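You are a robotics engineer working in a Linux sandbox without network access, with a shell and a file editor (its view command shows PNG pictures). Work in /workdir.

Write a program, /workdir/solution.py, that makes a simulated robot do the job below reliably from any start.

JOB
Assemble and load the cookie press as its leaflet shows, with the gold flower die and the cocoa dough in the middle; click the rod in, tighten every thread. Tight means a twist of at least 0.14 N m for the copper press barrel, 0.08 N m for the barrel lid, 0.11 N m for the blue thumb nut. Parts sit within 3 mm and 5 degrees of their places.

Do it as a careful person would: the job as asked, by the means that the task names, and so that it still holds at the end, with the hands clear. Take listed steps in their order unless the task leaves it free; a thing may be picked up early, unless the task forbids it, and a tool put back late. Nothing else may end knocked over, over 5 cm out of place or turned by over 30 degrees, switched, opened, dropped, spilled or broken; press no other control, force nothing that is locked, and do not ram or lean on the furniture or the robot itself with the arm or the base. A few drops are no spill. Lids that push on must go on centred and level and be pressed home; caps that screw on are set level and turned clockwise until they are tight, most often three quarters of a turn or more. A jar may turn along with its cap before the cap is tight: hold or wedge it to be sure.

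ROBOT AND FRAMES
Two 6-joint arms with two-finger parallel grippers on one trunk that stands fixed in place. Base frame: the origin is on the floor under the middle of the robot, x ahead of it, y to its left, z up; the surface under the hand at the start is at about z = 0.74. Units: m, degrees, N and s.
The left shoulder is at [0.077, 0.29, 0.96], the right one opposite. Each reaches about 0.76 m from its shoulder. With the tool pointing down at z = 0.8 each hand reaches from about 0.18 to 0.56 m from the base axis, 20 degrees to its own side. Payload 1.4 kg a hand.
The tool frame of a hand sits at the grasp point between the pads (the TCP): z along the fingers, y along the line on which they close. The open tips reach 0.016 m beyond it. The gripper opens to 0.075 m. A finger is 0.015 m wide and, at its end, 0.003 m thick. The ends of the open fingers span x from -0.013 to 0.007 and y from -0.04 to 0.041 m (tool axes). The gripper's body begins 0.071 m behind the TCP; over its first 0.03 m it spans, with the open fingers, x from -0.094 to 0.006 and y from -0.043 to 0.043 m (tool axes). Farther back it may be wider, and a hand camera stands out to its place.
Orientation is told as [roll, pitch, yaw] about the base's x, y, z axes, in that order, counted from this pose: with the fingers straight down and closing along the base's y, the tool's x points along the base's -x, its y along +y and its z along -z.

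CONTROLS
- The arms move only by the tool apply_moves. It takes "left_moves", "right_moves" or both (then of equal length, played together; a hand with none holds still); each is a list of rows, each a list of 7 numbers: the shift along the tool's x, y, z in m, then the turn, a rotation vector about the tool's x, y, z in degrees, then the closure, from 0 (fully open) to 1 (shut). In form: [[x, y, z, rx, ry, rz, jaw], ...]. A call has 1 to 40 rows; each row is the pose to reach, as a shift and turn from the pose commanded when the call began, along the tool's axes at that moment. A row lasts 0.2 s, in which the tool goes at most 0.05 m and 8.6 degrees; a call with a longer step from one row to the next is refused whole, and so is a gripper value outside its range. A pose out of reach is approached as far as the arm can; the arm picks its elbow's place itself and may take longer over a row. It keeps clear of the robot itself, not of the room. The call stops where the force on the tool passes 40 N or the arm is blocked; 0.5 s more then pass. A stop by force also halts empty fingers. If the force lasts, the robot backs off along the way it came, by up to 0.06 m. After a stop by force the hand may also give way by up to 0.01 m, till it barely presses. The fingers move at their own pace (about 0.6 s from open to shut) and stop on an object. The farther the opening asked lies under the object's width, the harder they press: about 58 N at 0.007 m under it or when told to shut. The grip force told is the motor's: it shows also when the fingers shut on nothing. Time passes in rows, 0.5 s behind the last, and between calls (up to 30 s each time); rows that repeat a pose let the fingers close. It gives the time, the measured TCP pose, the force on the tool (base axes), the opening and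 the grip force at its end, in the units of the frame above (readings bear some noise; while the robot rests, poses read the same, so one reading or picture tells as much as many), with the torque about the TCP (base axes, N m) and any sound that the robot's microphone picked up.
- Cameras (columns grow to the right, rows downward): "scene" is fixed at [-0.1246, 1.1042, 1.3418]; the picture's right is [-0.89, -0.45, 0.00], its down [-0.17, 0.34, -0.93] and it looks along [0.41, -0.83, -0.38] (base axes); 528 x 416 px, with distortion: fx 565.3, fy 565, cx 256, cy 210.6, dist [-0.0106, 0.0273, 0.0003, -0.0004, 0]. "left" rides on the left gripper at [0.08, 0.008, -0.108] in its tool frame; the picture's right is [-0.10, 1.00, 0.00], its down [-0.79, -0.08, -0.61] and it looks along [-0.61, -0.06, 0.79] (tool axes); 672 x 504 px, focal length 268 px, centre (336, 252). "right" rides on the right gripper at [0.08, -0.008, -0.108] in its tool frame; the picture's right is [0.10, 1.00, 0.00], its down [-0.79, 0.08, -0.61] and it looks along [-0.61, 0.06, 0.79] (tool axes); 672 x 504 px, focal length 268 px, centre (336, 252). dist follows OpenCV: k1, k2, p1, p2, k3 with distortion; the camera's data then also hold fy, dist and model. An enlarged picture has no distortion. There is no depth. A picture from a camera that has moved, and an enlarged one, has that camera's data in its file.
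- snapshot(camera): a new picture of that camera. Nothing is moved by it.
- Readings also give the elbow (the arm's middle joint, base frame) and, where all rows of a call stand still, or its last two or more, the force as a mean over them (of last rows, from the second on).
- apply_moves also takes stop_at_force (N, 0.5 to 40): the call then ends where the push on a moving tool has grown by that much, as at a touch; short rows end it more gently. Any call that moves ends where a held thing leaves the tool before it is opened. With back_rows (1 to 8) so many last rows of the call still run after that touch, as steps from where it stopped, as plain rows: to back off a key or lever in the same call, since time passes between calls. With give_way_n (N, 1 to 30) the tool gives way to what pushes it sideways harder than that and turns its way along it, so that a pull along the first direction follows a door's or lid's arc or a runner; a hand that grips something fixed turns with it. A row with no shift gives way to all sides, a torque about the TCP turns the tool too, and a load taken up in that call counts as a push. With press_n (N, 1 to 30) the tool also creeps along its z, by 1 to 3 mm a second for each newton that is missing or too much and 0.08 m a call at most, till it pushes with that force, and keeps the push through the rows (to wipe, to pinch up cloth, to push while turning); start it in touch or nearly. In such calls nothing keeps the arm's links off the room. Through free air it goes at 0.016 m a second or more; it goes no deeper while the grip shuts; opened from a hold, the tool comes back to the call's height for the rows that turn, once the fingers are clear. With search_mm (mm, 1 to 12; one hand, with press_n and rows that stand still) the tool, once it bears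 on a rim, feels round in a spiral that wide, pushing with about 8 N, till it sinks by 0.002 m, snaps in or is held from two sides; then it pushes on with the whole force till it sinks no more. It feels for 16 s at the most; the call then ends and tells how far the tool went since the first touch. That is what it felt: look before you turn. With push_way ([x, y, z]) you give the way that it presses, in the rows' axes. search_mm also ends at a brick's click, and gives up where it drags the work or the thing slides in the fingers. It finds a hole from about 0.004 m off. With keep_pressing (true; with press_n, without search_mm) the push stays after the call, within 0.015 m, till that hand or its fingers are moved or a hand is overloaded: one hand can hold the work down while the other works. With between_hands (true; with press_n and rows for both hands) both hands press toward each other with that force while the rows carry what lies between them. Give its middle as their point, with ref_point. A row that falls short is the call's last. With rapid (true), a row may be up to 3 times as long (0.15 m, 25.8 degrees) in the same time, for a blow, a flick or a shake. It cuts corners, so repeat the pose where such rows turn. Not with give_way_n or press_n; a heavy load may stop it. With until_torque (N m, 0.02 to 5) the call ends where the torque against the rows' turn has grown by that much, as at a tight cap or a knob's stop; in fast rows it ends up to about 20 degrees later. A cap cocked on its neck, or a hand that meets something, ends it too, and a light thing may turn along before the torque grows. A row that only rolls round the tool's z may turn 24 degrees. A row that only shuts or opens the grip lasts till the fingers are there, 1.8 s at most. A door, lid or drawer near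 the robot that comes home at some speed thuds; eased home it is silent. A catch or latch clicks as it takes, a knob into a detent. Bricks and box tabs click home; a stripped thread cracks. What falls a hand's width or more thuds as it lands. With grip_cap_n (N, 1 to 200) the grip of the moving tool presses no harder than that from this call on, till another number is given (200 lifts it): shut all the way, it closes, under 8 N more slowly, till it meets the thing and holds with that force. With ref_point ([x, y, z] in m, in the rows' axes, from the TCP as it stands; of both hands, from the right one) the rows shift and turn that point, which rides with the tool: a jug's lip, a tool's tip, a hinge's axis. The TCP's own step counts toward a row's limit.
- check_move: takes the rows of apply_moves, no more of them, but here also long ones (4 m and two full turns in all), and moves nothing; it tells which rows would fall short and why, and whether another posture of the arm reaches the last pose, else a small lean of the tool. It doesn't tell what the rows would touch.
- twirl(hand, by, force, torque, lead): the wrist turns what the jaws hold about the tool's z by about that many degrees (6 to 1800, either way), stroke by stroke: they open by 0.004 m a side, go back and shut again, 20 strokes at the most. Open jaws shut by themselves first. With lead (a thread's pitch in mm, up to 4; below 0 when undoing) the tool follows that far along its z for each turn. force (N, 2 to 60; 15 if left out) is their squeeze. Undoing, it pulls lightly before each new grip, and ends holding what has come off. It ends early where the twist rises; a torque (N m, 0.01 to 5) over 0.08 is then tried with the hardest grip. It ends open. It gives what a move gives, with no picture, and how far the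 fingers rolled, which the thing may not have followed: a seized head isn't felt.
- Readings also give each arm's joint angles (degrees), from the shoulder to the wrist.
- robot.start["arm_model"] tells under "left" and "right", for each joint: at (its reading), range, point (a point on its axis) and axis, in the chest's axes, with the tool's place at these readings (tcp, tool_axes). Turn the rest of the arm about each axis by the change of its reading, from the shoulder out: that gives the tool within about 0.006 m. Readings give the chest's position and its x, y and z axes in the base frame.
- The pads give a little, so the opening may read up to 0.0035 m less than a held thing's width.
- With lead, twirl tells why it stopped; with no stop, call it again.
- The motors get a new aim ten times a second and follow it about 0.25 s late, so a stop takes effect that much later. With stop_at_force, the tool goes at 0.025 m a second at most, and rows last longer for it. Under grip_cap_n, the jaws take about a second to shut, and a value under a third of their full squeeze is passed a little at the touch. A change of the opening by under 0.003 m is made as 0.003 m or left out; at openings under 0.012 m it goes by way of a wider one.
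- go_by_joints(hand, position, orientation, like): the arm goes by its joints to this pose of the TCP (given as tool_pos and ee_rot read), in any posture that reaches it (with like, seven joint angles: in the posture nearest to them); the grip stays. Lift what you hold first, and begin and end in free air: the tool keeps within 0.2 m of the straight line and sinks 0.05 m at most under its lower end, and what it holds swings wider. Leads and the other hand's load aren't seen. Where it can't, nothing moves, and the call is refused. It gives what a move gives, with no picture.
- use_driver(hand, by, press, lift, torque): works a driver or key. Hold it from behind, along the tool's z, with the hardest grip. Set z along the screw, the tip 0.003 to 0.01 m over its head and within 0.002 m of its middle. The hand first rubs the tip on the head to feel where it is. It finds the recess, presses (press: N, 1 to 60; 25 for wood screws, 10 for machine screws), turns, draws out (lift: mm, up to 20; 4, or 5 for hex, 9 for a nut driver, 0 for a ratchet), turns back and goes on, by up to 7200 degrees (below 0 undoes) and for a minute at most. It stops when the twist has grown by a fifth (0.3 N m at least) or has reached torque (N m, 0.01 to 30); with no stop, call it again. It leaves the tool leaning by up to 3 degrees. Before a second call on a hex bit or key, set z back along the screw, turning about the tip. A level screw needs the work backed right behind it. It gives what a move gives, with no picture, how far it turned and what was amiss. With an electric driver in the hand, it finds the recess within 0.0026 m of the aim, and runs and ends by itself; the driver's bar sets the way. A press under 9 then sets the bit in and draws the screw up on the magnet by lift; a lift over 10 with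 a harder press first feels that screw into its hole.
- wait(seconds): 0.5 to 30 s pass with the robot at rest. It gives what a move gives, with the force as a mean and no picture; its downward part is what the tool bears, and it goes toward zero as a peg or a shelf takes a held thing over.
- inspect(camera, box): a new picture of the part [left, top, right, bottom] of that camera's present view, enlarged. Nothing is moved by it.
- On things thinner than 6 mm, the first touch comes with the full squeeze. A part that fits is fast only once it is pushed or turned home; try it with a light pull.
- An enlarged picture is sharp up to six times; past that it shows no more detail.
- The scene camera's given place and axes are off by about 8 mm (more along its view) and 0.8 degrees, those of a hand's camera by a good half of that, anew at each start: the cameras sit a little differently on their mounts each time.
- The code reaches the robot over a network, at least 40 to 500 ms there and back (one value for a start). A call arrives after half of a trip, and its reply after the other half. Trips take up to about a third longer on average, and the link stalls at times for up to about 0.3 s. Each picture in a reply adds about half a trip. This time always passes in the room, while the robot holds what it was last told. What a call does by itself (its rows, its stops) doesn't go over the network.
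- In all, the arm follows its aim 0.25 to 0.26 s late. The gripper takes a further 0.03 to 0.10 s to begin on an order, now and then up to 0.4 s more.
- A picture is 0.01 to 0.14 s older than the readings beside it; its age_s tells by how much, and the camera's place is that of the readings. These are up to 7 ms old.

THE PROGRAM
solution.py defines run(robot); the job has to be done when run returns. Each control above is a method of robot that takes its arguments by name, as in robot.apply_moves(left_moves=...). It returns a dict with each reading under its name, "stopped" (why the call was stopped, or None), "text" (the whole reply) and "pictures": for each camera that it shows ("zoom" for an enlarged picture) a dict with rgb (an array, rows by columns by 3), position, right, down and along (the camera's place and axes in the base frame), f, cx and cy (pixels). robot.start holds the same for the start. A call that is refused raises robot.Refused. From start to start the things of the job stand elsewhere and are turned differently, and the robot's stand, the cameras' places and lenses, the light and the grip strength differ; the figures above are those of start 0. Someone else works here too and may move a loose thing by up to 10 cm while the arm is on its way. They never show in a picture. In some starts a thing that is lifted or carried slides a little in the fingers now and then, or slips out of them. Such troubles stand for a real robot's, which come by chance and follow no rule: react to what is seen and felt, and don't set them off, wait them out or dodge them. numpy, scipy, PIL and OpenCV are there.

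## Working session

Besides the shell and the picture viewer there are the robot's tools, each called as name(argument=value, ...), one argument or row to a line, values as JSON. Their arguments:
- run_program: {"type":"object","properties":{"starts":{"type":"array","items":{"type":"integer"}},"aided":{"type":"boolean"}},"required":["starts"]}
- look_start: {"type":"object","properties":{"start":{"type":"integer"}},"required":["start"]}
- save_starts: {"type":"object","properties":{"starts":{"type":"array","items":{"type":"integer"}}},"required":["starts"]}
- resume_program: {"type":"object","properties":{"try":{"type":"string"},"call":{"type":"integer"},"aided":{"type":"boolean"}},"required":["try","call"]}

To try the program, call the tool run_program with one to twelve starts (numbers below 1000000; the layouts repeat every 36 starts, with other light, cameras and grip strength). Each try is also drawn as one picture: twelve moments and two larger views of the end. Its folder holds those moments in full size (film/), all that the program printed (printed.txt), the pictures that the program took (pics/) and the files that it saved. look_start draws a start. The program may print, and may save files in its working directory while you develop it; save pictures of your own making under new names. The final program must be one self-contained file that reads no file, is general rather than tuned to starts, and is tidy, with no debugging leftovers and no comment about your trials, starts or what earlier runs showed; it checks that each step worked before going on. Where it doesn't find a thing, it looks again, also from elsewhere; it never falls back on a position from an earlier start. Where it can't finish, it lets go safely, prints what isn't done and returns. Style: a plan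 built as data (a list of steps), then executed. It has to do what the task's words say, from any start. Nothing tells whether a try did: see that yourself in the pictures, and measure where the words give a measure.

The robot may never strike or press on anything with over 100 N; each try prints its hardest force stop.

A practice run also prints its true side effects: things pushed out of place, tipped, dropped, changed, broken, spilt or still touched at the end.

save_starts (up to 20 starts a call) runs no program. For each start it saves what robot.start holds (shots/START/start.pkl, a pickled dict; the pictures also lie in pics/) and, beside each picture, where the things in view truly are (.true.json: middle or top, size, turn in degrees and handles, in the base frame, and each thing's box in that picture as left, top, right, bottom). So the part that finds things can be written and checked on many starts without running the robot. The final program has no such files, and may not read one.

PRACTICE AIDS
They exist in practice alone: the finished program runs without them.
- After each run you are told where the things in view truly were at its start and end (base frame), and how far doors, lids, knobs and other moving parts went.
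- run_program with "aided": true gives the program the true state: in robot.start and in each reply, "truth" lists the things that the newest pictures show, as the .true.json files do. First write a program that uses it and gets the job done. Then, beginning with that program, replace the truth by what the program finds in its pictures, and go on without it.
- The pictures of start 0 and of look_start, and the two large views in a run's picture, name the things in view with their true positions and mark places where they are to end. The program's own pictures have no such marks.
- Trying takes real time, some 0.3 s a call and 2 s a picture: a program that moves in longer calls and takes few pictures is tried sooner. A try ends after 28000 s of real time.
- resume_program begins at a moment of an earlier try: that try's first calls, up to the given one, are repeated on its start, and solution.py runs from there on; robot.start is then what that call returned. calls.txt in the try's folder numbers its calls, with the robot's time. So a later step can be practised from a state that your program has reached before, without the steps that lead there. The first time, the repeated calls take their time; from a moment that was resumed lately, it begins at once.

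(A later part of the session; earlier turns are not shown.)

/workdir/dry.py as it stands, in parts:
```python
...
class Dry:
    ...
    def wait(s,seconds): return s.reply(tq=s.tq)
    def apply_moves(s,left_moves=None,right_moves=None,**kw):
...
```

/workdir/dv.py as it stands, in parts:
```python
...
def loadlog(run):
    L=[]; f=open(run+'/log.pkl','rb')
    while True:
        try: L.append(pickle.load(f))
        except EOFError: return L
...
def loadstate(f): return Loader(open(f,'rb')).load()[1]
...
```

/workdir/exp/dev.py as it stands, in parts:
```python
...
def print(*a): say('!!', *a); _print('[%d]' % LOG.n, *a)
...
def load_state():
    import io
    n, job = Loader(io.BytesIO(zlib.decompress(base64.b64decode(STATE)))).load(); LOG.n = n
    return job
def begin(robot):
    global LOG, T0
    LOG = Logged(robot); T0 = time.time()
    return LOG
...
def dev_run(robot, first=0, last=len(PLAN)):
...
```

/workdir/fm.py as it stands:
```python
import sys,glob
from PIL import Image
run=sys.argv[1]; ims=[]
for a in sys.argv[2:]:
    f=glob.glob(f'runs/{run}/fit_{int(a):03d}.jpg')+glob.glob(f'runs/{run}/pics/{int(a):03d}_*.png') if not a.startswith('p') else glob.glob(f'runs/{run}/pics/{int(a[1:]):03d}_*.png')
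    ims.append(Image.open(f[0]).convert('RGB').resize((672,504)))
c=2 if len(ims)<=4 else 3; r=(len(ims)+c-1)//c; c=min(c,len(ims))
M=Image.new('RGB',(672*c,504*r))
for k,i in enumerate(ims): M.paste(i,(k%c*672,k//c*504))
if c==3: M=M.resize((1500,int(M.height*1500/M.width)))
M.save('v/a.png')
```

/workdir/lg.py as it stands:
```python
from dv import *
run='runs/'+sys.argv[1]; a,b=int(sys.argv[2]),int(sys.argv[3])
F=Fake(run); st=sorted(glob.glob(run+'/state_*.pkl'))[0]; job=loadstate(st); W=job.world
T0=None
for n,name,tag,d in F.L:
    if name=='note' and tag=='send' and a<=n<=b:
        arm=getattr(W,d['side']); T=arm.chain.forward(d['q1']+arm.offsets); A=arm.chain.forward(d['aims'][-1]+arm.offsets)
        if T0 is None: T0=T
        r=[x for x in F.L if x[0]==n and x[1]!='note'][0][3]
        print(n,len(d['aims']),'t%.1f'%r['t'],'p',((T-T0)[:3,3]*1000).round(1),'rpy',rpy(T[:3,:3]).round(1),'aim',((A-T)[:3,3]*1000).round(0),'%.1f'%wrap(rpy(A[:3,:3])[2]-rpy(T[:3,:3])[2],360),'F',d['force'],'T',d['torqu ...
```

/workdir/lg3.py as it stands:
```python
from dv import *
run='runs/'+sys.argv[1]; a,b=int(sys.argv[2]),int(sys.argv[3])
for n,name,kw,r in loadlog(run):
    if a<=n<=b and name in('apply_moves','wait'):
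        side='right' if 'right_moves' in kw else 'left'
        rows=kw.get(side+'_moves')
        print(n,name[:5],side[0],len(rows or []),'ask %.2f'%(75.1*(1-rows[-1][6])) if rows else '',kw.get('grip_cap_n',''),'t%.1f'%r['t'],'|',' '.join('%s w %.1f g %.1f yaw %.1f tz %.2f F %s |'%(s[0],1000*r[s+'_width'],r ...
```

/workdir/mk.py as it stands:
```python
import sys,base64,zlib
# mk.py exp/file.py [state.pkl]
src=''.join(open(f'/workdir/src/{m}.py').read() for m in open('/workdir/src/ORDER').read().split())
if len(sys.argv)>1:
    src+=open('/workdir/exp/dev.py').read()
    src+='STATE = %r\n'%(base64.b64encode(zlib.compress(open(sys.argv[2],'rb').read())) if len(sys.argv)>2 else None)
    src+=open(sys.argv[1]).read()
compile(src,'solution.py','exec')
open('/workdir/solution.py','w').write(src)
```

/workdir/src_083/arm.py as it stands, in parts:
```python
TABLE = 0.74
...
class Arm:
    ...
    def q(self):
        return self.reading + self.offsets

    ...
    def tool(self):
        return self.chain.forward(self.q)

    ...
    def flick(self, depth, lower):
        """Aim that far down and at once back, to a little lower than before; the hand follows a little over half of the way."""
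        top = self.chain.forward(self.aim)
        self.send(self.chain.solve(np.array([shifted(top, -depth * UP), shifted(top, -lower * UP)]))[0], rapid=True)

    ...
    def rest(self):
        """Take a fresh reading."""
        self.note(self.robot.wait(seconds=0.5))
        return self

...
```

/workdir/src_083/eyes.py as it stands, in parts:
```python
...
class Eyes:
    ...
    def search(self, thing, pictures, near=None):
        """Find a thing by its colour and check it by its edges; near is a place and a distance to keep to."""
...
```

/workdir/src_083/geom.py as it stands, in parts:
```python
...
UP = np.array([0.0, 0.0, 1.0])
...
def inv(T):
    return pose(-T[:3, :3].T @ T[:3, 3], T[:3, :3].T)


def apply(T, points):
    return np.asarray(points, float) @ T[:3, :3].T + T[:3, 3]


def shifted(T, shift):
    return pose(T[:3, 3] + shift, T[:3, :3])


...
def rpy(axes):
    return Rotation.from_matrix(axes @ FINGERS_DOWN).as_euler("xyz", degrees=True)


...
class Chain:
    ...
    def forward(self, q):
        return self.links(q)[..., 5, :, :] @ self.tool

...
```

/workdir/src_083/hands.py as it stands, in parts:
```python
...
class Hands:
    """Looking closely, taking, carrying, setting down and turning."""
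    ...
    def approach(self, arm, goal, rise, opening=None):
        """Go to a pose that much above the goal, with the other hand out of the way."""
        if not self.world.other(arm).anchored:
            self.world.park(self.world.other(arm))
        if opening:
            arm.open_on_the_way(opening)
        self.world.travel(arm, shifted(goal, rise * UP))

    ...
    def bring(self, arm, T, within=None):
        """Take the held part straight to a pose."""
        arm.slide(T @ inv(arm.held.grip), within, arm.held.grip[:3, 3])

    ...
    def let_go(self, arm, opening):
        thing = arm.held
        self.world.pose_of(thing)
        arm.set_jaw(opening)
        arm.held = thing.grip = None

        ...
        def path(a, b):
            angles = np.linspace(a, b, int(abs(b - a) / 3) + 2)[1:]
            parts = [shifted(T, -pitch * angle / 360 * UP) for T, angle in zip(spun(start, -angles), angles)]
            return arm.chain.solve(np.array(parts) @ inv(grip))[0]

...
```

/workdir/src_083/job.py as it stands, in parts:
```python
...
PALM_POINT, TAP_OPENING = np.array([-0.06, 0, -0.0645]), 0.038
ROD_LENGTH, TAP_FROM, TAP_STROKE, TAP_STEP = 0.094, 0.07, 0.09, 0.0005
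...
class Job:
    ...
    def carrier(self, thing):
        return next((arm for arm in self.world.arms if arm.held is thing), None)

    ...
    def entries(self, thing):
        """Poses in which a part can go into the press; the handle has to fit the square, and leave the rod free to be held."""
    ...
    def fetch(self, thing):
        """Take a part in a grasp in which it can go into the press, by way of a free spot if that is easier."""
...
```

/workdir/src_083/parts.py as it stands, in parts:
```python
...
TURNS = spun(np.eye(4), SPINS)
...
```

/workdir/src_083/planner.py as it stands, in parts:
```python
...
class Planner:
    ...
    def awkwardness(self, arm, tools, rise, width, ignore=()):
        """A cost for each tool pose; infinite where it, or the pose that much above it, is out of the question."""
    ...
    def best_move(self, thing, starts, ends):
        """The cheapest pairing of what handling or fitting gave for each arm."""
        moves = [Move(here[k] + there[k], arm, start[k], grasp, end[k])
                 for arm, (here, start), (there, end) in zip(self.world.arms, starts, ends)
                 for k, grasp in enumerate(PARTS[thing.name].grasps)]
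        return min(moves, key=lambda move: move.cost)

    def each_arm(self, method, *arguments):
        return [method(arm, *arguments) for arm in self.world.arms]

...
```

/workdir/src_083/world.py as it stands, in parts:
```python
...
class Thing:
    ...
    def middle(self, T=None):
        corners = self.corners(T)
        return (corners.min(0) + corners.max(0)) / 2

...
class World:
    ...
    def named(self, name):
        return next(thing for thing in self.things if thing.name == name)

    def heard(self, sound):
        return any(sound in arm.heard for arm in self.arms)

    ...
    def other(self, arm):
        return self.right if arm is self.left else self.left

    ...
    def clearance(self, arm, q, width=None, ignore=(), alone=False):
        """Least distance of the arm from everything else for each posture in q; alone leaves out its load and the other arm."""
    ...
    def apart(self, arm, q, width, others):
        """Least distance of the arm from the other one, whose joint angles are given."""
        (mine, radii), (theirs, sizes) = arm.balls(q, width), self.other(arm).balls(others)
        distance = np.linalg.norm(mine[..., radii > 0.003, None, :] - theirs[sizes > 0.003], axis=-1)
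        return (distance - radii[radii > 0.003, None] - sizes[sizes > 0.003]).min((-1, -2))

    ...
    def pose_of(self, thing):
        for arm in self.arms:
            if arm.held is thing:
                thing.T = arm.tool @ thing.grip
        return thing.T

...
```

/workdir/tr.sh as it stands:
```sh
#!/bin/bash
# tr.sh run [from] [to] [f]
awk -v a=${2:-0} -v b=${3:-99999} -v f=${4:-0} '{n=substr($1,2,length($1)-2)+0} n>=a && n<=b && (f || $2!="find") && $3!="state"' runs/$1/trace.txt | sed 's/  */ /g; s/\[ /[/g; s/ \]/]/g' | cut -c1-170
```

```bash
cd /workdir && python3 lg.py 083_start66 255 265 | cut -c1-150; python3 lg3.py 083_start66 232 240 | cut -c1-150;  python3 lg3.py 083_start66 260 264 | cut -c1-150; echo; python3 lg.py 083_start59 404 425 | cut -c1-150
```

```text
256 3 t366.6 p [0. 0. 0.] rpy [ -0.1 -10.3   0.2] aim [-2. -1. -5.] -0.1 F [ 1.6 -0.5  1.8] T [ 0.01  0.03 -0.01] w38.4 
257 4 t367.9 p [-1.1  0.5 -3.3] rpy [  0.  -10.1   0.2] aim [-1. -1. -5.] -0.0 F [-0.5  0.5  0.2] T [ 0.    0.02 -0.03] w38.4 
258 3 t369.1 p [-1.1 -0.9 -6.2] rpy [ 0.  -9.9 -0.1] aim [-1. -1. -5.] -0.1 F [1.4 0.3 0.1] T [0.   0.04 0.04] w38.4 
259 3 t370.3 p [-0.6 -0.  -8.9] rpy [ 0.  -9.9  0.1] aim [-1.  1. -5.] 0.1 F [-1.1  0.7  0. ] T [0.03 0.05 0.  ] w38.4 
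260 3 t371.5 p [ -0.9  -0.2 -12.4] rpy [ 0.  -9.8  0. ] aim [-1.  0. -4.] 0.1 F [0.7 0.2 0.5] T [-0.01  0.04  0.02] w38.4 
261 3 t372.7 p [ -0.8  -0.6 -15.9] rpy [  0. -10.   0.] aim [-1.  0. -3.] -0.0 F [ 0.2 -0.4  0.5] T [0.02 0.03 0.01] w38.4 
262 1 t373.5 p [ -0.7  -0.2 -15.7] rpy [ -0.1 -10.1   0.1] aim [ 1. -1.  2.] -0.1 F [ 1.9  0.2 -0.4] T [0.   0.03 0.04] w38.4 
263 2 t374.7 p [ -0.7  -0.5 -15.7] rpy [  0.  -10.    0.1] aim [ 1. -0.  2.] -0.1 F [ 1.01  0.15 -0.13] T [0.   0.04 0.01] w60.5 heard: crash
264 3 t375.9 p [ 0.6 -0.8 -6.3] rpy [  0.  -10.3   0. ] aim [ 1. -0.  7.] 0.1 F [-0.5  0.2 -2. ] T [-0.01 -0.01 -0.04] w60.5 
265 12 t378.9 p [ 51.9 -41.3   0.8] rpy [  0.1  -0.1 -36.6] aim [ 0. -2. -2.] -0.8 F [-2.7  0.7 -0.4] T [ 0.01 -0.05  0.02] w74.4 
232 apply l 1 ask 55.00  t342.7 | l w 55.2 g 0.0 yaw 34.1 tz 0.01 F [ 0.4 -2.3  0.2] | 
233 apply l 1 ask 55.00  t343.5 | l w 55.2 g 0.0 yaw 34.0 tz 0.01 F [ 1.6 -1.6 -0.1] | 
234 apply l 1 ask 55.00  t344.3 | l w 55.2 g 0.0 yaw 34.1 tz 0.02 F [ 1.3 -0.1  0.7] | 
235 apply l 2 ask 48.50 200 t345.5 | l w 48.0 g 0.0 yaw 34.1 tz -0.02 F [-0.7  0.1 -0.2] | 
236 apply l 1 ask 43.50  t346.4 | l w 43.2 g 0.0 yaw 34.1 tz 0.00 F [-1.2  1.2  0.2] | 
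237 apply l 1 ask 38.38  t347.4 | l w 38.4 g 2.7 yaw 34.1 tz 0.01 F [-0.7  1.4 -0.3] | 
238 wait l 0   t348.5 | l w 38.4 g 2.3 yaw 34.1 tz 0.03 F [-0.6  1.4  0.3] | 
239 apply l 5 ask 38.38  t350.1 | l w 38.4 g 2.7 yaw 34.1 tz -0.01 F [-1.1  2.4 -1.5] | 
260 apply l 3 ask 38.38  t371.5 | l w 38.4 g 2.6 yaw 94.0 tz 0.02 F [0.7 0.2 0.5] | 
261 apply l 3 ask 38.38  t372.7 | l w 38.4 g 2.1 yaw 94.0 tz 0.01 F [ 0.2 -0.4  0.5] | 
262 apply l 1 ask 38.38  t373.5 | l w 38.4 g 2.7 yaw 94.1 tz 0.04 F [ 1.9  0.2 -0.4] | 
263 apply l 2 ask 61.00  t374.7 | l w 60.5 g 0.0 yaw 94.1 tz 0.01 F [ 0.8 -0.8 -0.4] | heard: crash
264 apply l 3 ask 61.00  t375.9 | l w 60.5 g 0.2 yaw 94.0 tz -0.04 F [-0.5  0.2 -2. ] | 

405 1 t596.2 p [0. 0. 0.] rpy [-0.   0.4 -0.3] aim [ 2.  2. -1.] 0.1 F [ 0.5  0.6 -0.5] T [0.   0.06 0.  ] w37.7 
406 1 t597.1 p [1.5 0.5 3.2] rpy [ 0.1 -0.9 -0.1] aim [1. 2. 2.] 0.6 F [ 1.1  0.9 -0.9] T [-0.04  0.01 -0.05] w37.7 
407 1 t598.0 p [1.2 0.3 2.1] rpy [ 0.  -0.5 -0.1] aim [-1.  1. -3.] 0.2 F [-0.1 -0.4  1.2] T [ 0.   -0.04  0.01] w37.7 
408 1 t598.8 p [1.  0.3 2. ] rpy [ 0.  -0.4 -0.1] aim [1. 1. 0.] 0.2 F [-0.2  0.1 -0.6] T [ 0.02 -0.03  0.04] w37.7 
409 2 t599.9 p [ 3.6 -0.  -4.9] rpy [ 0.1 -0.1 -0.2] aim [-2.  2.  7.] 0.3 F [-0.1 -0.8 -0.4] T [-0.03 -0.05 -0.03] w37.7 
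410 2 t601.0 p [ 6.6 -0.3 -5.3] rpy [ 0.  -0.6 -0.2] aim [-5.  2.  7.] 0.3 F [-0.5  0.9 -0.2] T [ 0.01 -0.06 -0.02] w37.7 
411 2 t602.0 p [1.9 1.2 1.3] rpy [ 0.  -0.6  0.1] aim [-0.  0. -0.] 0.0 F [-0.7 -1.5  0.7] T [ 0.02 -0.04  0.  ] w37.7 
412 2 t603.1 p [-1.5  2.  -8.6] rpy [ 0.  -0.3  0.2] aim [ 3. -0.  9.] -0.1 F [-0.6  0.1 -0.4] T [ 0.01 -0.07  0.02] w37.7 
413 2 t604.1 p [ 1.1  1.7 -3. ] rpy [ 0.  -0.7  0.2] aim [ 1. -0.  3.] -0.1 F [-0.5  0.  -0.3] T [-0.01 -0.05  0.04] w37.7 
414 2 t605.2 p [ 0.1  1.7 -5.8] rpy [ 0.  -0.5  0.2] aim [ 2. -0.  5.] -0.1 F [-0.2 -0.7  0.3] T [-0.04 -0.06  0.01] w37.7 
415 2 t606.3 p [ 2.7  0.7 -7. ] rpy [ 0.  -0.4 -0. ] aim [-1.  1.  6.] 0.1 F [ 0.2  0.7 -0.3] T [ 0.   -0.02 -0.03] w37.7 
416 2 t607.4 p [ 4.   1.3 -4.5] rpy [ 0.  -0.6  0.1] aim [-2.  0.  3.] 0.0 F [-0.4 -1.4 -0.5] T [ 0.   -0.08  0.  ] w37.7 
417 2 t608.4 p [ 4.6  2.1 -7.5] rpy [ 0.  -0.5  0.3] aim [-3. -0.  5.] -0.2 F [-0.8 -1.  -0.7] T [ 0.   -0.1   0.01] w37.7 
418 2 t609.5 p [ 4.   0.7 -5.4] rpy [ 0.  -0.6  0.1] aim [-2.  1.  3.] 0.0 F [-0.3  0.2 -0.9] T [ 0.05 -0.08 -0.01] w37.7 
419 2 t610.5 p [ 2.   1.4 -3.6] rpy [ 0.  -0.6  0.2] aim [-0.  0.  1.] -0.1 F [-1.  -0.9 -1. ] T [ 0.02 -0.06  0.01] w37.7 
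420 2 t611.6 p [-0.5  1.3 -7.3] rpy [ 0.  -0.3  0.2] aim [2. 0. 4.] -0.1 F [-0.4  0.4  0.2] T [ 0.01 -0.05  0.06] w37.7 
421 2 t612.7 p [ 0.9  1.2 -8.4] rpy [ 0.  -0.6  0.2] aim [1. 0. 4.] -0.1 F [-0.7 -0.2 -0.5] T [-0.04 -0.07  0.01] w37.7 
422 2 t613.8 p [ 2.5  1.9 -9.8] rpy [ 0.  -0.6  0.3] aim [-1. -0.  5.] -0.2 F [ 0.1 -0.1 -0.1] T [-0.01 -0.04  0.02] w37.7 
423 2 t614.8 p [  2.2   1.2 -12.8] rpy [ 0.  -0.5  0.2] aim [-0.  0.  8.] -0.1 F [-0.3  0.8 -0.4] T [ 0.   -0.04  0.02] w37.7 
424 2 t615.9 p [ -1.8   0.5 -12.5] rpy [-0.1 -0.7  0.2] aim [4. 1. 7.] -0.1 F [-2.  -0.7 -1.3] T [-0.06 -0.09  0.02] w37.7 heard: snap, crash
425 6 t617.7 p [-2.3  0.3 20.6] rpy [-0.1 -1.2  0.2] aim [2. 2. 5.] 0.2 F [ 0.3  0.6 -0.8] T [-0.03 -0.01  0.02] w37.7 
```

```bash
cd /workdir
python3 - <<'EOF'
import glob,re
n=0;c={}
for f in sorted(glob.glob('runs/0[6-8]*/trace.txt')):
    s=open(f).read()
    for k,name in ((5,'honey'),(6,'cocoa'),(7,'honey')):
        m=re.search(r'== step %d insert %s(.*?)(== state|$)'%(k,name),s,re.S)
        if not m: continue
        low=re.findall(r'reached ([\d.]+) off \[(.*?)\] tilt ([\d.]+)',m.group(1)); h=re.findall(r'heard: (.*)',m.group(1))
        if low: c.setdefault(k,[]).append((f[5:16],float(low[-1][0]),'+'.join(h)))
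from collections import Counter
for k,v in c.items(): print(k,len(v),Counter(x[2] for x in v))
import numpy as np
print(np.percentile([x[1] for x in c[5]],[0,10,50,90,100]))
print([x for x in c[5] if x[2]!='thud'][:20])
EOF
cat > solution.py <<'EOF'
def run(robot):
    r = robot.apply_moves(left_moves=[[0,0,0,0,0,0,1-0.061/0.0751]]*2)
    print([l for l in r['text'].splitlines() if 'heard' in l], r['t'])
    r = robot.wait(seconds=1)
    print([l for l in r['text'].splitlines() if 'heard' in l], r['t'])
EOF
```

```text
5 68 Counter({'thud': 62, '': 5, 'crash': 1})
6 67 Counter({'': 67})
7 63 Counter({'': 63})
[123.4  124.17 125.7  127.33 128.9 ]
[('070_start10', 126.2, ''), ('071_start10', 126.0, ''), ('081_start49', 126.3, ''), ('081_start51', 124.7, ''), ('081_start53', 125.4, ''), ('083_start66', 123.6, 'crash')]
```

resume_program(
  try="083_start66",
  call=262,
)

```text
start 66: the program ran to its end; ended at 376 s after 2 calls; force stops 0; side effects: cp dough1 broken; picture: runs/084_start66/film.png
truly, at the start (base frame, m): cookie press foot middle [0.3, 0.13, 0.756], turned 86.0 degrees; flower die middle [0.444, 0.365, 0.763], turned -90.0 degrees; honey dough round middle [0.348, -0.083, 0.759], turned -99.0 degrees; cocoa dough round middle [0.292, -0.038, 0.759], turned -99.0 degrees; honey dough round middle [0.282, -0.108, 0.759], turned -99.0 degrees; press piston middle [0.413, 0.1, 0.753], turned -124.0 degrees; press handle middle [0.47, -0.103, 0.746], turned -173.0 degrees; copper press barrel middle [0.55, 0.248, 0.765], turned 58.0 degrees; piston rod middle [0.491, 0.054, 0.795], turned -76.0 degrees; barrel lid middle [0.268, 0.242, 0.751], turned -119.0 degrees; blue thumb nut middle [0.389, 0.179, 0.748], turned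 28.0 degrees; star die middle [0.364, 0.365, 0.763], turned -90.0 degrees; dough plate middle [0.307, -0.076, 0.746], turned -99.0 degrees; die holder middle [0.444, 0.365, 0.75], turned -90.0 degrees; rod holder middle [0.491, 0.054, 0.756], turned -76.0 degrees; ribbon die middle [0.524, 0.364, 0.763], turned -90.0 degrees
truly, at the end (base frame, m): cookie press foot middle [0.362, 0.254, 0.756], turned 78.0 degrees; flower die middle [0.361, 0.253, 0.76], turned -127.0 degrees; honey dough round middle [-10.75, -0.3, -59.985], turned -39.0 degrees; cocoa dough round middle [0.292, -0.038, 0.759], turned -99.0 degrees; honey dough round middle [0.282, -0.108, 0.759], turned -99.0 degrees; press piston middle [0.413, 0.1, 0.753], turned -124.0 degrees; press handle middle [0.47, -0.103, 0.746], turned -173.0 degrees; copper press barrel middle [0.362, 0.254, 0.82], turned 69.0 degrees; barrel lid middle [0.268, 0.242, 0.751], turned -119.0 degrees; blue thumb nut middle [0.389, 0.179, 0.748], turned 28.0 degrees; star die middle [0.364, 0.365, 0.763], turned -90.0 degrees; die holder middle [0.444, 0.365, 0.75], turned -90.0 degrees; ribbon die middle [0.524, 0.364, 0.763], turned -90.0 degrees; rod holder middle [0.491, 0.054, 0.756], turned -76.0 degrees; sugar bee middle [0.495, 0.51, 0.764], turned 0.0 degrees; sugar flower middle [0.495, 0.555, 0.762], turned 0.0 degrees
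['heard: crash'] 374.7
[] 376.2
```

```bash
cd /workdir && cat > exp/d1.py <<'EOF'
def run(robot):
    robot = begin(robot); job = load_state(); world, hands = job.world, job.hands
    doughs = [t for t in world.things if t.name in ('honey', 'cocoa')]
    for thing, h in zip(doughs, (0.108, 0.125, 0.16)):
        job.fetch(thing); arm = job.carrier(thing)
        lies = np.array([T @ turn for T in job.planner.lies(thing, job.worker) for turn in TURNS])
        costs = job.planner.awkwardness(arm, lies @ inv(thing.grip), h, 0.06)
        T = shifted(lies[np.argmin(costs)], h * UP)
        hands.approach(arm, T @ inv(thing.grip), 0); hands.bring(arm, T, 0.001)
        arm.heard = ''; z = world.pose_of(thing)[2, 3] - TABLE
        hands.let_go(arm, 0.061); arm.rest(); thing.T = lies[np.argmin(costs)]
        print('drop %.1f' % (z * 1000), arm.heard); arm.heard = ''
EOF
python3 mk.py exp/d1.py runs/083_start66/state_05.pkl
```

```text
(no output)
```

resume_program(
  try="083_start66",
  call=226,
)

```text
start 66: the program ran to its end; ended at 410 s after 63 calls; force stops 0; side effects: none; picture: runs/085_start66/film.png
truly, at the start (base frame, m): cookie press foot middle [0.3, 0.13, 0.756], turned 86.0 degrees; flower die middle [0.444, 0.365, 0.763], turned -90.0 degrees; honey dough round middle [0.348, -0.083, 0.759], turned -99.0 degrees; cocoa dough round middle [0.292, -0.038, 0.759], turned -99.0 degrees; honey dough round middle [0.282, -0.108, 0.759], turned -99.0 degrees; press piston middle [0.413, 0.1, 0.753], turned -124.0 degrees; press handle middle [0.47, -0.103, 0.746], turned -173.0 degrees; copper press barrel middle [0.55, 0.248, 0.765], turned 58.0 degrees; piston rod middle [0.491, 0.054, 0.795], turned -76.0 degrees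; barrel lid middle [0.268, 0.242, 0.751], turned -119.0 degrees; blue thumb nut middle [0.389, 0.179, 0.748], turned 28.0 degrees; star die middle [0.364, 0.365, 0.763], turned -90.0 degrees; dough plate middle [0.307, -0.076, 0.746], turned -99.0 degrees; die holder middle [0.444, 0.365, 0.75], turned -90.0 degrees; rod holder middle [0.491, 0.054, 0.756], turned -76.0 degrees; ribbon die middle [0.524, 0.364, 0.763], turned -90.0 degrees
truly, at the end (base frame, m): cookie press foot middle [0.358, 0.271, 0.756], turned 85.0 degrees; flower die middle [0.358, 0.27, 0.76], turned -119.0 degrees; honey dough round middle [0.293, 0.087, 0.755], turned -84.0 degrees; cocoa dough round middle [0.292, 0.162, 0.755], turned -69.0 degrees; honey dough round middle [0.306, 0.443, 0.757], turned 7.0 degrees; press piston middle [0.413, 0.1, 0.753], turned -124.0 degrees; press handle middle [0.47, -0.103, 0.746], turned -173.0 degrees; copper press barrel middle [0.358, 0.271, 0.82], turned 79.0 degrees; barrel lid middle [0.268, 0.242, 0.751], turned -119.0 degrees; blue thumb nut middle [0.389, 0.179, 0.748], turned 28.0 degrees; star die middle [0.364, 0.365, 0.763], turned -90.0 degrees; die holder middle [0.444, 0.365, 0.75], turned -90.0 degrees; sugar bee middle [0.495, 0.51, 0.764], turned 0.0 degrees; sugar flower middle [0.495, 0.555, 0.762], turned 0.0 degrees; ribbon die middle [0.524, 0.364, 0.763], turned -90.0 degrees; sugar bee middle [0.495, 0.6, 0.764], turned 0.0 degrees
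[242] drop 107.5 heard: thud
[264] drop 124.8 heard: thud
[289] drop 160.3 heard: thud
```

```bash
cd /workdir && ls runs/083_start66 | grep -v "^fit_\|^state_" | tr '\n' ' '; grep -l "crash" runs/*/trace.txt runs/*/printed.txt 2>/dev/null | tr '\n' ' '; python3 fm.py 083_start66 255 267 268 p268
```

```text
  File "/workdir/fm.py", line 6, in <module>
    ims.append(Image.open(f[0]).convert('RGB').resize((672,504)))
                          ~^^^
IndexError: list index out of range
```

View /workdir/v/a.png

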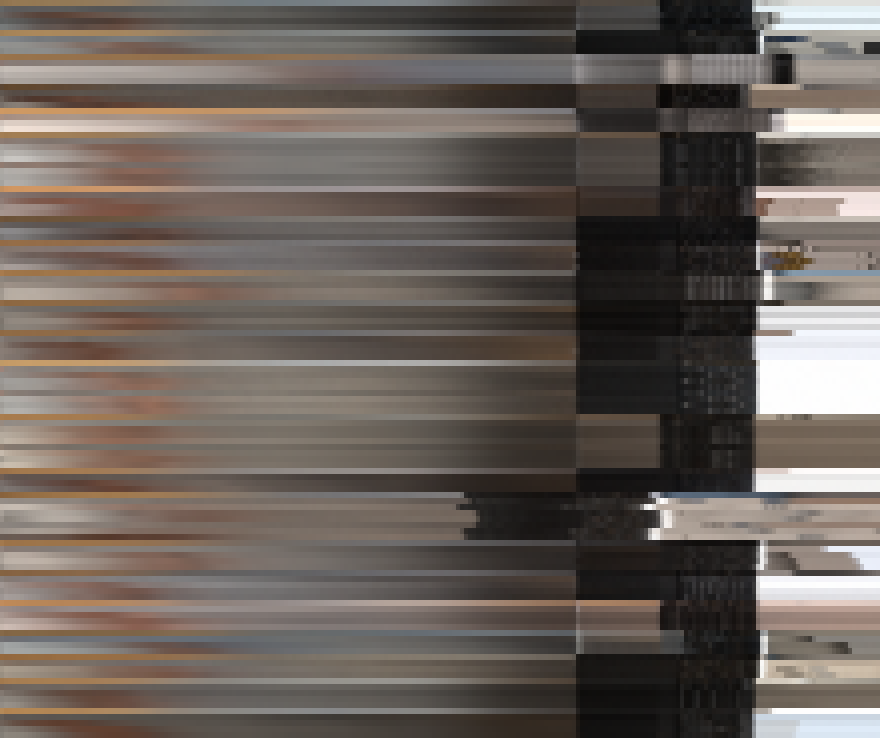

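```bash
cd /workdir && cat > solution.py <<'EOF'
def run(robot):
    j = 1-0.03838/0.0751
    r = robot.apply_moves(left_moves=[[0,0,-0.006,0,0,0,j]]*3)
    print(r['left_tool_pos'], robot.start['left_tool_pos'])
    r = robot.apply_moves(left_moves=[[0,0,0,0,0,0,1-0.061/0.0751]]*2)
    print([l for l in r['text'].splitlines() if 'heard' in l], r['t'])
EOF
```

```text
(no output)
```

resume_program(
  try="083_start66",
  call=262,
)

```text
start 66: the program ran to its end; ended at 376 s after 2 calls; force stops 0; side effects: none; picture: runs/086_start66/film.png
truly, at the start (base frame, m): cookie press foot middle [0.3, 0.13, 0.756], turned 86.0 degrees; flower die middle [0.444, 0.365, 0.763], turned -90.0 degrees; honey dough round middle [0.348, -0.083, 0.759], turned -99.0 degrees; cocoa dough round middle [0.292, -0.038, 0.759], turned -99.0 degrees; honey dough round middle [0.282, -0.108, 0.759], turned -99.0 degrees; press piston middle [0.413, 0.1, 0.753], turned -124.0 degrees; press handle middle [0.47, -0.103, 0.746], turned -173.0 degrees; copper press barrel middle [0.55, 0.248, 0.765], turned 58.0 degrees; piston rod middle [0.491, 0.054, 0.795], turned -76.0 degrees; barrel lid middle [0.268, 0.242, 0.751], turned -119.0 degrees; blue thumb nut middle [0.389, 0.179, 0.748], turned 28.0 degrees; star die middle [0.364, 0.365, 0.763], turned -90.0 degrees; dough plate middle [0.307, -0.076, 0.746], turned -99.0 degrees; die holder middle [0.444, 0.365, 0.75], turned -90.0 degrees; rod holder middle [0.491, 0.054, 0.756], turned -76.0 degrees; ribbon die middle [0.524, 0.364, 0.763], turned -90.0 degrees
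truly, at the end (base frame, m): cookie press foot middle [0.358, 0.271, 0.756], turned 85.0 degrees; honey dough round middle [0.36, 0.27, 0.775], turned -46.0 degrees; cocoa dough round middle [0.292, -0.038, 0.759], turned -99.0 degrees; honey dough round middle [0.282, -0.108, 0.759], turned -99.0 degrees; press piston middle [0.413, 0.1, 0.753], turned -124.0 degrees; press handle middle [0.47, -0.103, 0.746], turned -173.0 degrees; copper press barrel middle [0.358, 0.271, 0.82], turned 79.0 degrees; piston rod middle [0.491, 0.054, 0.795], turned -76.0 degrees; barrel lid middle [0.268, 0.242, 0.751], turned -119.0 degrees; blue thumb nut middle [0.389, 0.179, 0.748], turned 28.0 degrees; star die middle [0.364, 0.365, 0.763], turned -90.0 degrees; die holder middle [0.444, 0.365, 0.75], turned -90.0 degrees; ribbon die middle [0.524, 0.364, 0.763], turned -90.0 degrees; rod holder middle [0.491, 0.054, 0.756], turned -76.0 degrees; sugar bee middle [0.495, 0.51, 0.764], turned 0.0 degrees; sugar flower middle [0.495, 0.555, 0.762], turned 0.0 degrees
[0.3583, 0.27, 0.8933] [0.3589, 0.2703, 0.8926]
['heard: thud'] 375.8
```

```bash
cd /workdir
cat exp/h1.py; python3 - <<'EOF'
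import glob,re
from dv import *
o=[]
for f in sorted(glob.glob('runs/0[78]*/trace.txt')):
    s=open(f).read()
    m=re.search(r'in_place rod True \[(.*?)\].*?== step 10 click rod(.*?)== st',s,re.S)
    if not m or f[5:8] in ('070','071','072'): continue
    z=re.findall(r'aim z ([\d.]+)',m.group(2)); st=re.findall(r'STOPPED.*?(\d+) N',m.group(2))
    if z: o.append('%s:%d%s'%(f[14:16],len(z),'!'+st[0] if st else ''))
print(' '.join(o))
L=loadlog('runs/083_start59')
print([(x[0],x[3]['T'][:2,3]) for x in L if x[1]=='note' and x[2]=='find' and x[3]['name']=='honey' and x[3]['T'][2,3]<0.75 and x[3]['T'][1,3]<0.1][::2])
EOF
```

```text
def run(robot):
    global TAP_STROKE
    TAP_STROKE = (0.09, 0.13)[int(abs(robot.start['left_tool_pos'][0]) * 1e4) % 2]
    rise = Hands.rise
    def lazy(self, arm, height):
        if self.world.heard('snap'): return
        rise(self, arm, height)
    Hands.rise = lazy
    job = dev_run(robot, 0, 11)
    arm = job.worker
    z = lambda: (apply(arm.chain.forward(arm.aim + arm.offsets), PALM_POINT)[2] - TABLE - 0.215) * 1000
    if job.world.heard('snap'):
        print('D', TAP_STROKE, 'snap at %.1f' % z(), job.world.heard('crash'))
        for k in range(50):
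            if job.world.heard('crash') or arm.stopped: break
            arm.flick(TAP_STROKE, TAP_STEP)
        print('end at %.1f' % z(), job.world.heard('crash'), arm.stopped)
24:25 25:25 26:28 27:47!75 29:25 30:17 28:10 31:21 32:27 33:27 34:24 35:21 37:16 38:23 39:23 40:27 41:19 42:16 43:20 44:24 45:20 46:17 49:8 50:25 51:22 52:29 53:24 54:20 55:20 48:20 56:23 57:22 58:26 59:16 60:22 62:13 63:21 64:21 65:21 67:18
[(50, array([ 0.35, -0.04])), (50, array([ 0.35, -0.04])), (50, array([ 0.35, -0.04])), (50, array([ 0.35, -0.04])), (50, array([ 0.35, -0.04])), (50, array([ 0.41, -0.  ])), (50, array([ 0.4, -0. ])), (50, array([ 0.41, -0.  ])), (50, array([ 0.41, -0.  ])), (50, array([ 0.4, -0. ])), (50, array([ 0.35, -0.04])), (50, array([ 0.35, -0.04])), (50, array([ 0.35, -0.04])), (50, array([ 0.35, -0.04])), (50, array([ 0.35, -0.04])), (50, array([ 0.34, -0.04])), (50, array([ 0.35, -0.04])), (50, array([ 0.41, -0.  ])), (50, array([ 0.4, -0. ])), (50, array([ 0.41, -0.  ])), (50, array([ 0.41, -0.  ])), (50, array([0.41, 0.  ])), (50, array([ 0.41, -0.  ])), (50, array([ 0.41, -0.  ])), (50, array([ 0.4, -0. ])), (50, array([0.4, 0. ])), (239, array([ 0.35, -0.04])), (305, array([ 0.41, -0.  ]))]
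```

```bash
cd /workdir && cat > exp/h2.py <<'EOF'
def run(robot):
    rise = Hands.rise
    def lazy(self, arm, height):
        if self.world.heard('snap'): return
        rise(self, arm, height)
    Hands.rise = lazy
    job = dev_run(robot, 10, 11)
    arm = job.worker
    z = lambda: (apply(arm.chain.forward(arm.aim + arm.offsets), PALM_POINT)[2] - TABLE - 0.215) * 1000
    if job.world.heard('snap'):
        print('D', TAP_STROKE, 'snap at %.1f' % z(), job.world.heard('crash'))
        for k in range(30):
            if job.world.heard('crash') or arm.stopped: break
            arm.flick(TAP_STROKE, TAP_STEP)
        print('end at %.1f' % z(), job.world.heard('crash'), arm.stopped)
EOF
python3 mk.py exp/h2.py runs/083_start59/state_10.pkl; grep flick runs/083_start59/trace.txt | tail -1
```

```text
[424]   flick aim z 64.9
```

resume_program(
  try="083_start59",
  call=401,
)

```text
start 59: the program ran to its end; ended at 635 s after 40 calls; force stops 1, the hardest at 57 N; side effects: cp rod is still touched; picture: runs/087_start59/film.png
truly, at the start (base frame, m): cookie press foot middle [0.339, 0.262, 0.756], turned -32.0 degrees; flower die middle [0.479, 0.458, 0.763], turned -83.0 degrees; honey dough round middle [0.401, -0.001, 0.759], turned -88.0 degrees; cocoa dough round middle [0.338, 0.033, 0.759], turned -88.0 degrees; honey dough round middle [0.34, -0.038, 0.759], turned -88.0 degrees; press piston middle [0.496, 0.192, 0.753], turned 78.0 degrees; press handle middle [0.626, -0.014, 0.746], turned 79.0 degrees; copper press barrel middle [0.488, 0.304, 0.765], turned -115.0 degrees; piston rod middle [0.5, 0.052, 0.795], turned -87.0 degrees; barrel lid middle [0.62, 0.102, 0.751], turned 164.0 degrees; blue thumb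 nut middle [0.4, 0.151, 0.748], turned -159.0 degrees; star die middle [0.399, 0.448, 0.763], turned -83.0 degrees; dough plate middle [0.36, -0.002, 0.746], turned -88.0 degrees; die holder middle [0.479, 0.458, 0.75], turned -83.0 degrees; rod holder middle [0.5, 0.052, 0.756], turned -87.0 degrees; ribbon die middle [0.558, 0.469, 0.763], turned -83.0 degrees
truly, at the end (base frame, m): cookie press foot middle [0.352, 0.306, 0.756], turned -32.0 degrees; flower die middle [0.353, 0.306, 0.76], turned -119.0 degrees; honey dough round middle [0.351, 0.306, 0.833], turned -14.0 degrees; cocoa dough round middle [0.351, 0.306, 0.804], turned -45.0 degrees; honey dough round middle [0.353, 0.307, 0.775], turned -42.0 degrees; press piston middle [0.353, 0.306, 0.861], turned 77.0 degrees; press handle middle [0.626, -0.014, 0.746], turned 79.0 degrees; copper press barrel middle [0.352, 0.306, 0.82], turned -76.0 degrees; piston rod middle [0.353, 0.306, 0.906], turned -165.0 degrees; barrel lid middle [0.62, 0.102, 0.751], turned 164.0 degrees; blue thumb nut middle [0.4, 0.151, 0.748], turned -159.0 degrees; star die middle [0.399, 0.448, 0.763], turned -83.0 degrees; die holder middle [0.479, 0.458, 0.75], turned -83.0 degrees; ribbon die middle [0.558, 0.469, 0.763], turned -83.0 degrees; dough plate middle [0.36, -0.002, 0.746], turned -88.0 degrees; rod holder middle [0.499, 0.052, 0.756], turned -87.0 degrees
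[424] done t 617 real 16
[424] D 0.09 snap at 63.8 False
[441] end at 3.7 False stopped in row 2 (left hand): the force on the tool passed its limit at 57 N (the readings are from after the stop); the commanded pose is now the measured one
```

```bash
cd /workdir
./tr.sh 083_start61 112 143 | cut -c1-190 | grep -v "^  \|^Trace" | head -14; python3 lg.py 083_start61 139 143 | cut -c1-150; ./tr.sh 083_start67 650 654 | cut -c1-150 | head -4; grep -A22 Traceback runs/083_start67/trace.txt | grep -v "File\|\^" | tail -8; cat > t84.py <<'EOF'
from dv import *
import glob
job=loadstate(sorted(glob.glob('runs/083_start67/state_*.pkl'))[-1]); w=job.world
for arm in w.arms:
    print(arm.side,arm.tool[:3,3],np.degrees(arm.q),'clear',w.clearance(arm,arm.q[None])*1000,'alone',w.clearance(arm,arm.q[None],alone=True)*1000,'apart',w.apart(arm,arm.q[None],None,w.other(arm).q)*1000, arm.adrift)
print([(t.name,t.middle()) for t in w.things if t.name in('nut','foot','handle')],job.worker.side)
nut=w.named('nut'); ends=job.planner.each_arm(job.planner.fitting,nut,job.entries(nut))
m=job.planner.best_move(nut,job.planner.each_arm(job.planner.handling,nut,nut.T),ends); print(m.cost,m.arm.side,(m.start@m.grasp)[:3,3],rpy((m.start@m.grasp)[:3,:3]))
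EOF
python3 t84.py
```

```text
[115] sight die shift [0.25 0.66 -0.04] at [0.58 -0.24 36.82]
[118] lower from 35.4 to 29.4 reached 29.5 off [-0.45 -0.09] tilt 0.6 F [-1. 0.2 1.]
[119] sight die shift [-0.18 0.16 0.19] at [0.33 -0.26 30.25]
[123] in_place die True [-1.05 1.01 18.47] tilt 0.2
[123] == step 3 insert barrel
[125] !! insert barrel: the barrel lies the other way round
[140] take barrel left cost 14.1 lean 49 w 47.4 f 60.1 grip err [2.69 -0.56 0.48] [-0.11 0.2 -0.25]
[141] STOPPED stopped in row 19 (left hand): the held thing left the tool; the commanded pose is now the measured one
[141] !! insert barrel: the left arm was stopped: stopped in row 19 (left hand): the held thing left the tool; the commanded pose is now the measured one
[143] !! insert barrel: the left arm has no free way
[143] !! insert barrel: the left arm has no free way
[143] !! insert barrel: the left arm has no free way
[143] !! insert barrel: the left arm has no free way
[143] Traceback (most recent call last):
139 8 t285.7 p [0. 0. 0.] rpy [  1.8 -48.9  60.6] aim [ 6. -2. 18.] 2.0 F [ 1.  -0.9 -2.1] T [-0.02 -0.05 -0.01] w47.4 
141 45 t291.3 p [-132.9  -17.5   39.1] rpy [ 38.4 -15.9  -4.5] aim [-161.   43.   15.] -86.4 F [-0.8  1.1 -0.1] T [ 0.   -0.01  0.02] w0.0 
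142 1 t292.2 p [-132.9  -17.5   39.1] rpy [ 38.4 -15.9  -4.5] aim [ 3. -1.  5.] -0.0 F [-0.96  1.11  0.17] T [-0.02  0.02  0.03] w0.0 
143 2 t293.8 p [-133.   -17.4   39.1] rpy [ 38.5 -15.8  -4.5] aim [ 3. -2.  5.] -0.0 F [-1.33  1.21 -0.07] T [-0.02 -0.01  0.  ] w63.8 
[653] in_place handle True [2.22 -0.37 189.66] tilt 0.4
[653] == step 15 insert nut
[653] !! insert nut: the left arm has no free way
[653] !! insert nut: the left arm has no free way
    job.do(action, name)
    raise trouble
    return getattr(self, action)(name)
    self.fetch(thing)
    return self.hands.take(thing, move)
    r = f(self, *a, **kw)
    self.approach(arm, move.start @ move.grasp, part.rise, opening_for(thing))
    self.world.travel(arm, shifted(goal, rise * UP))
left [0.38 0.19 0.99] [ 19.31   0.81 104.43  48.39  91.84   4.28] clear [24.21] alone [24.21] apart [489.11] False
right [ 0.29 -0.4   0.98] [-24.81   4.44  99.05  76.79  89.48   0.25] clear [95.53] alone [95.53] apart [489.11] False
[('foot', array([0.38, 0.19, 0.82])), ('nut', array([0.43, 0.13, 0.75])), ('handle', array([0.38, 0.19, 0.94]))] left
4.051333949015389 left [0.43 0.13 0.76] [  0.   -10.    -0.01]
```

```bash
cd /workdir && cat > t85.py <<'EOF'
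from dv import *
import re
n=0
for run in sorted(glob.glob('runs/0[6-9]*')):
    if not os.path.exists(run+'/trace.txt'): continue
    s=open(run+'/trace.txt').read()
    if '== step 0' not in s: continue
    n+=1
    ev=re.findall(r'\[(\d+)\] !! (\w+ \w+): .*(held thing left|not in the fingers)',s)
    if not ev: continue
    L=loadlog(run) if os.path.exists(run+'/log.pkl') else []
    for c,step,why in ev:
        c=int(c); calls={x[0]:x for x in L if x[1] in('apply_moves',)}
        take=[int(k) for k in re.findall(r'\[(\d+)\]\s+take ',s) if int(k)<=c]
        out=''
        if calls:
            k=max(k for k in calls if k<=c); side='left' if 'left_moves' in calls[k][2] else 'right'
            out='z %.0f'%((calls[k][3][side+'_tool_pos'][2]-.74)*1000)
        print(run[5:],c,step,why[:8],'calls since take',c-take[-1] if take else None,out,'done' if 'done t' in s else 'FAIL')
print(n)
EOF
python3 t85.py
```

```text
060_start0 65 stand foot held thi calls since take 1 z 64 FAIL
060_start0 273 insert honey not in t calls since take 2 z 209 FAIL
067_start2 323 insert honey not in t calls since take 4 z 174 FAIL
067_start4 306 insert honey not in t calls since take 1 z 179 FAIL
071_start9 132 insert barrel held thi calls since take 23 z 70 done
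073_start26 99 insert die held thi calls since take 1 z 67 done
078_start38 128 insert barrel held thi calls since take 21 z 70 done
078_start39 240 insert honey held thi calls since take 1 z 186 done
079_start47 309 insert honey not in t calls since take 50 z 68 FAIL
081_start53 138 insert barrel held thi calls since take 1 z 76 done
083_start56 566 insert handle held thi calls since take 1 z 95 done
083_start57 285 insert honey held thi calls since take 1 z 208 done
083_start61 141 insert barrel held thi calls since take 1 z 104 FAIL
85
```

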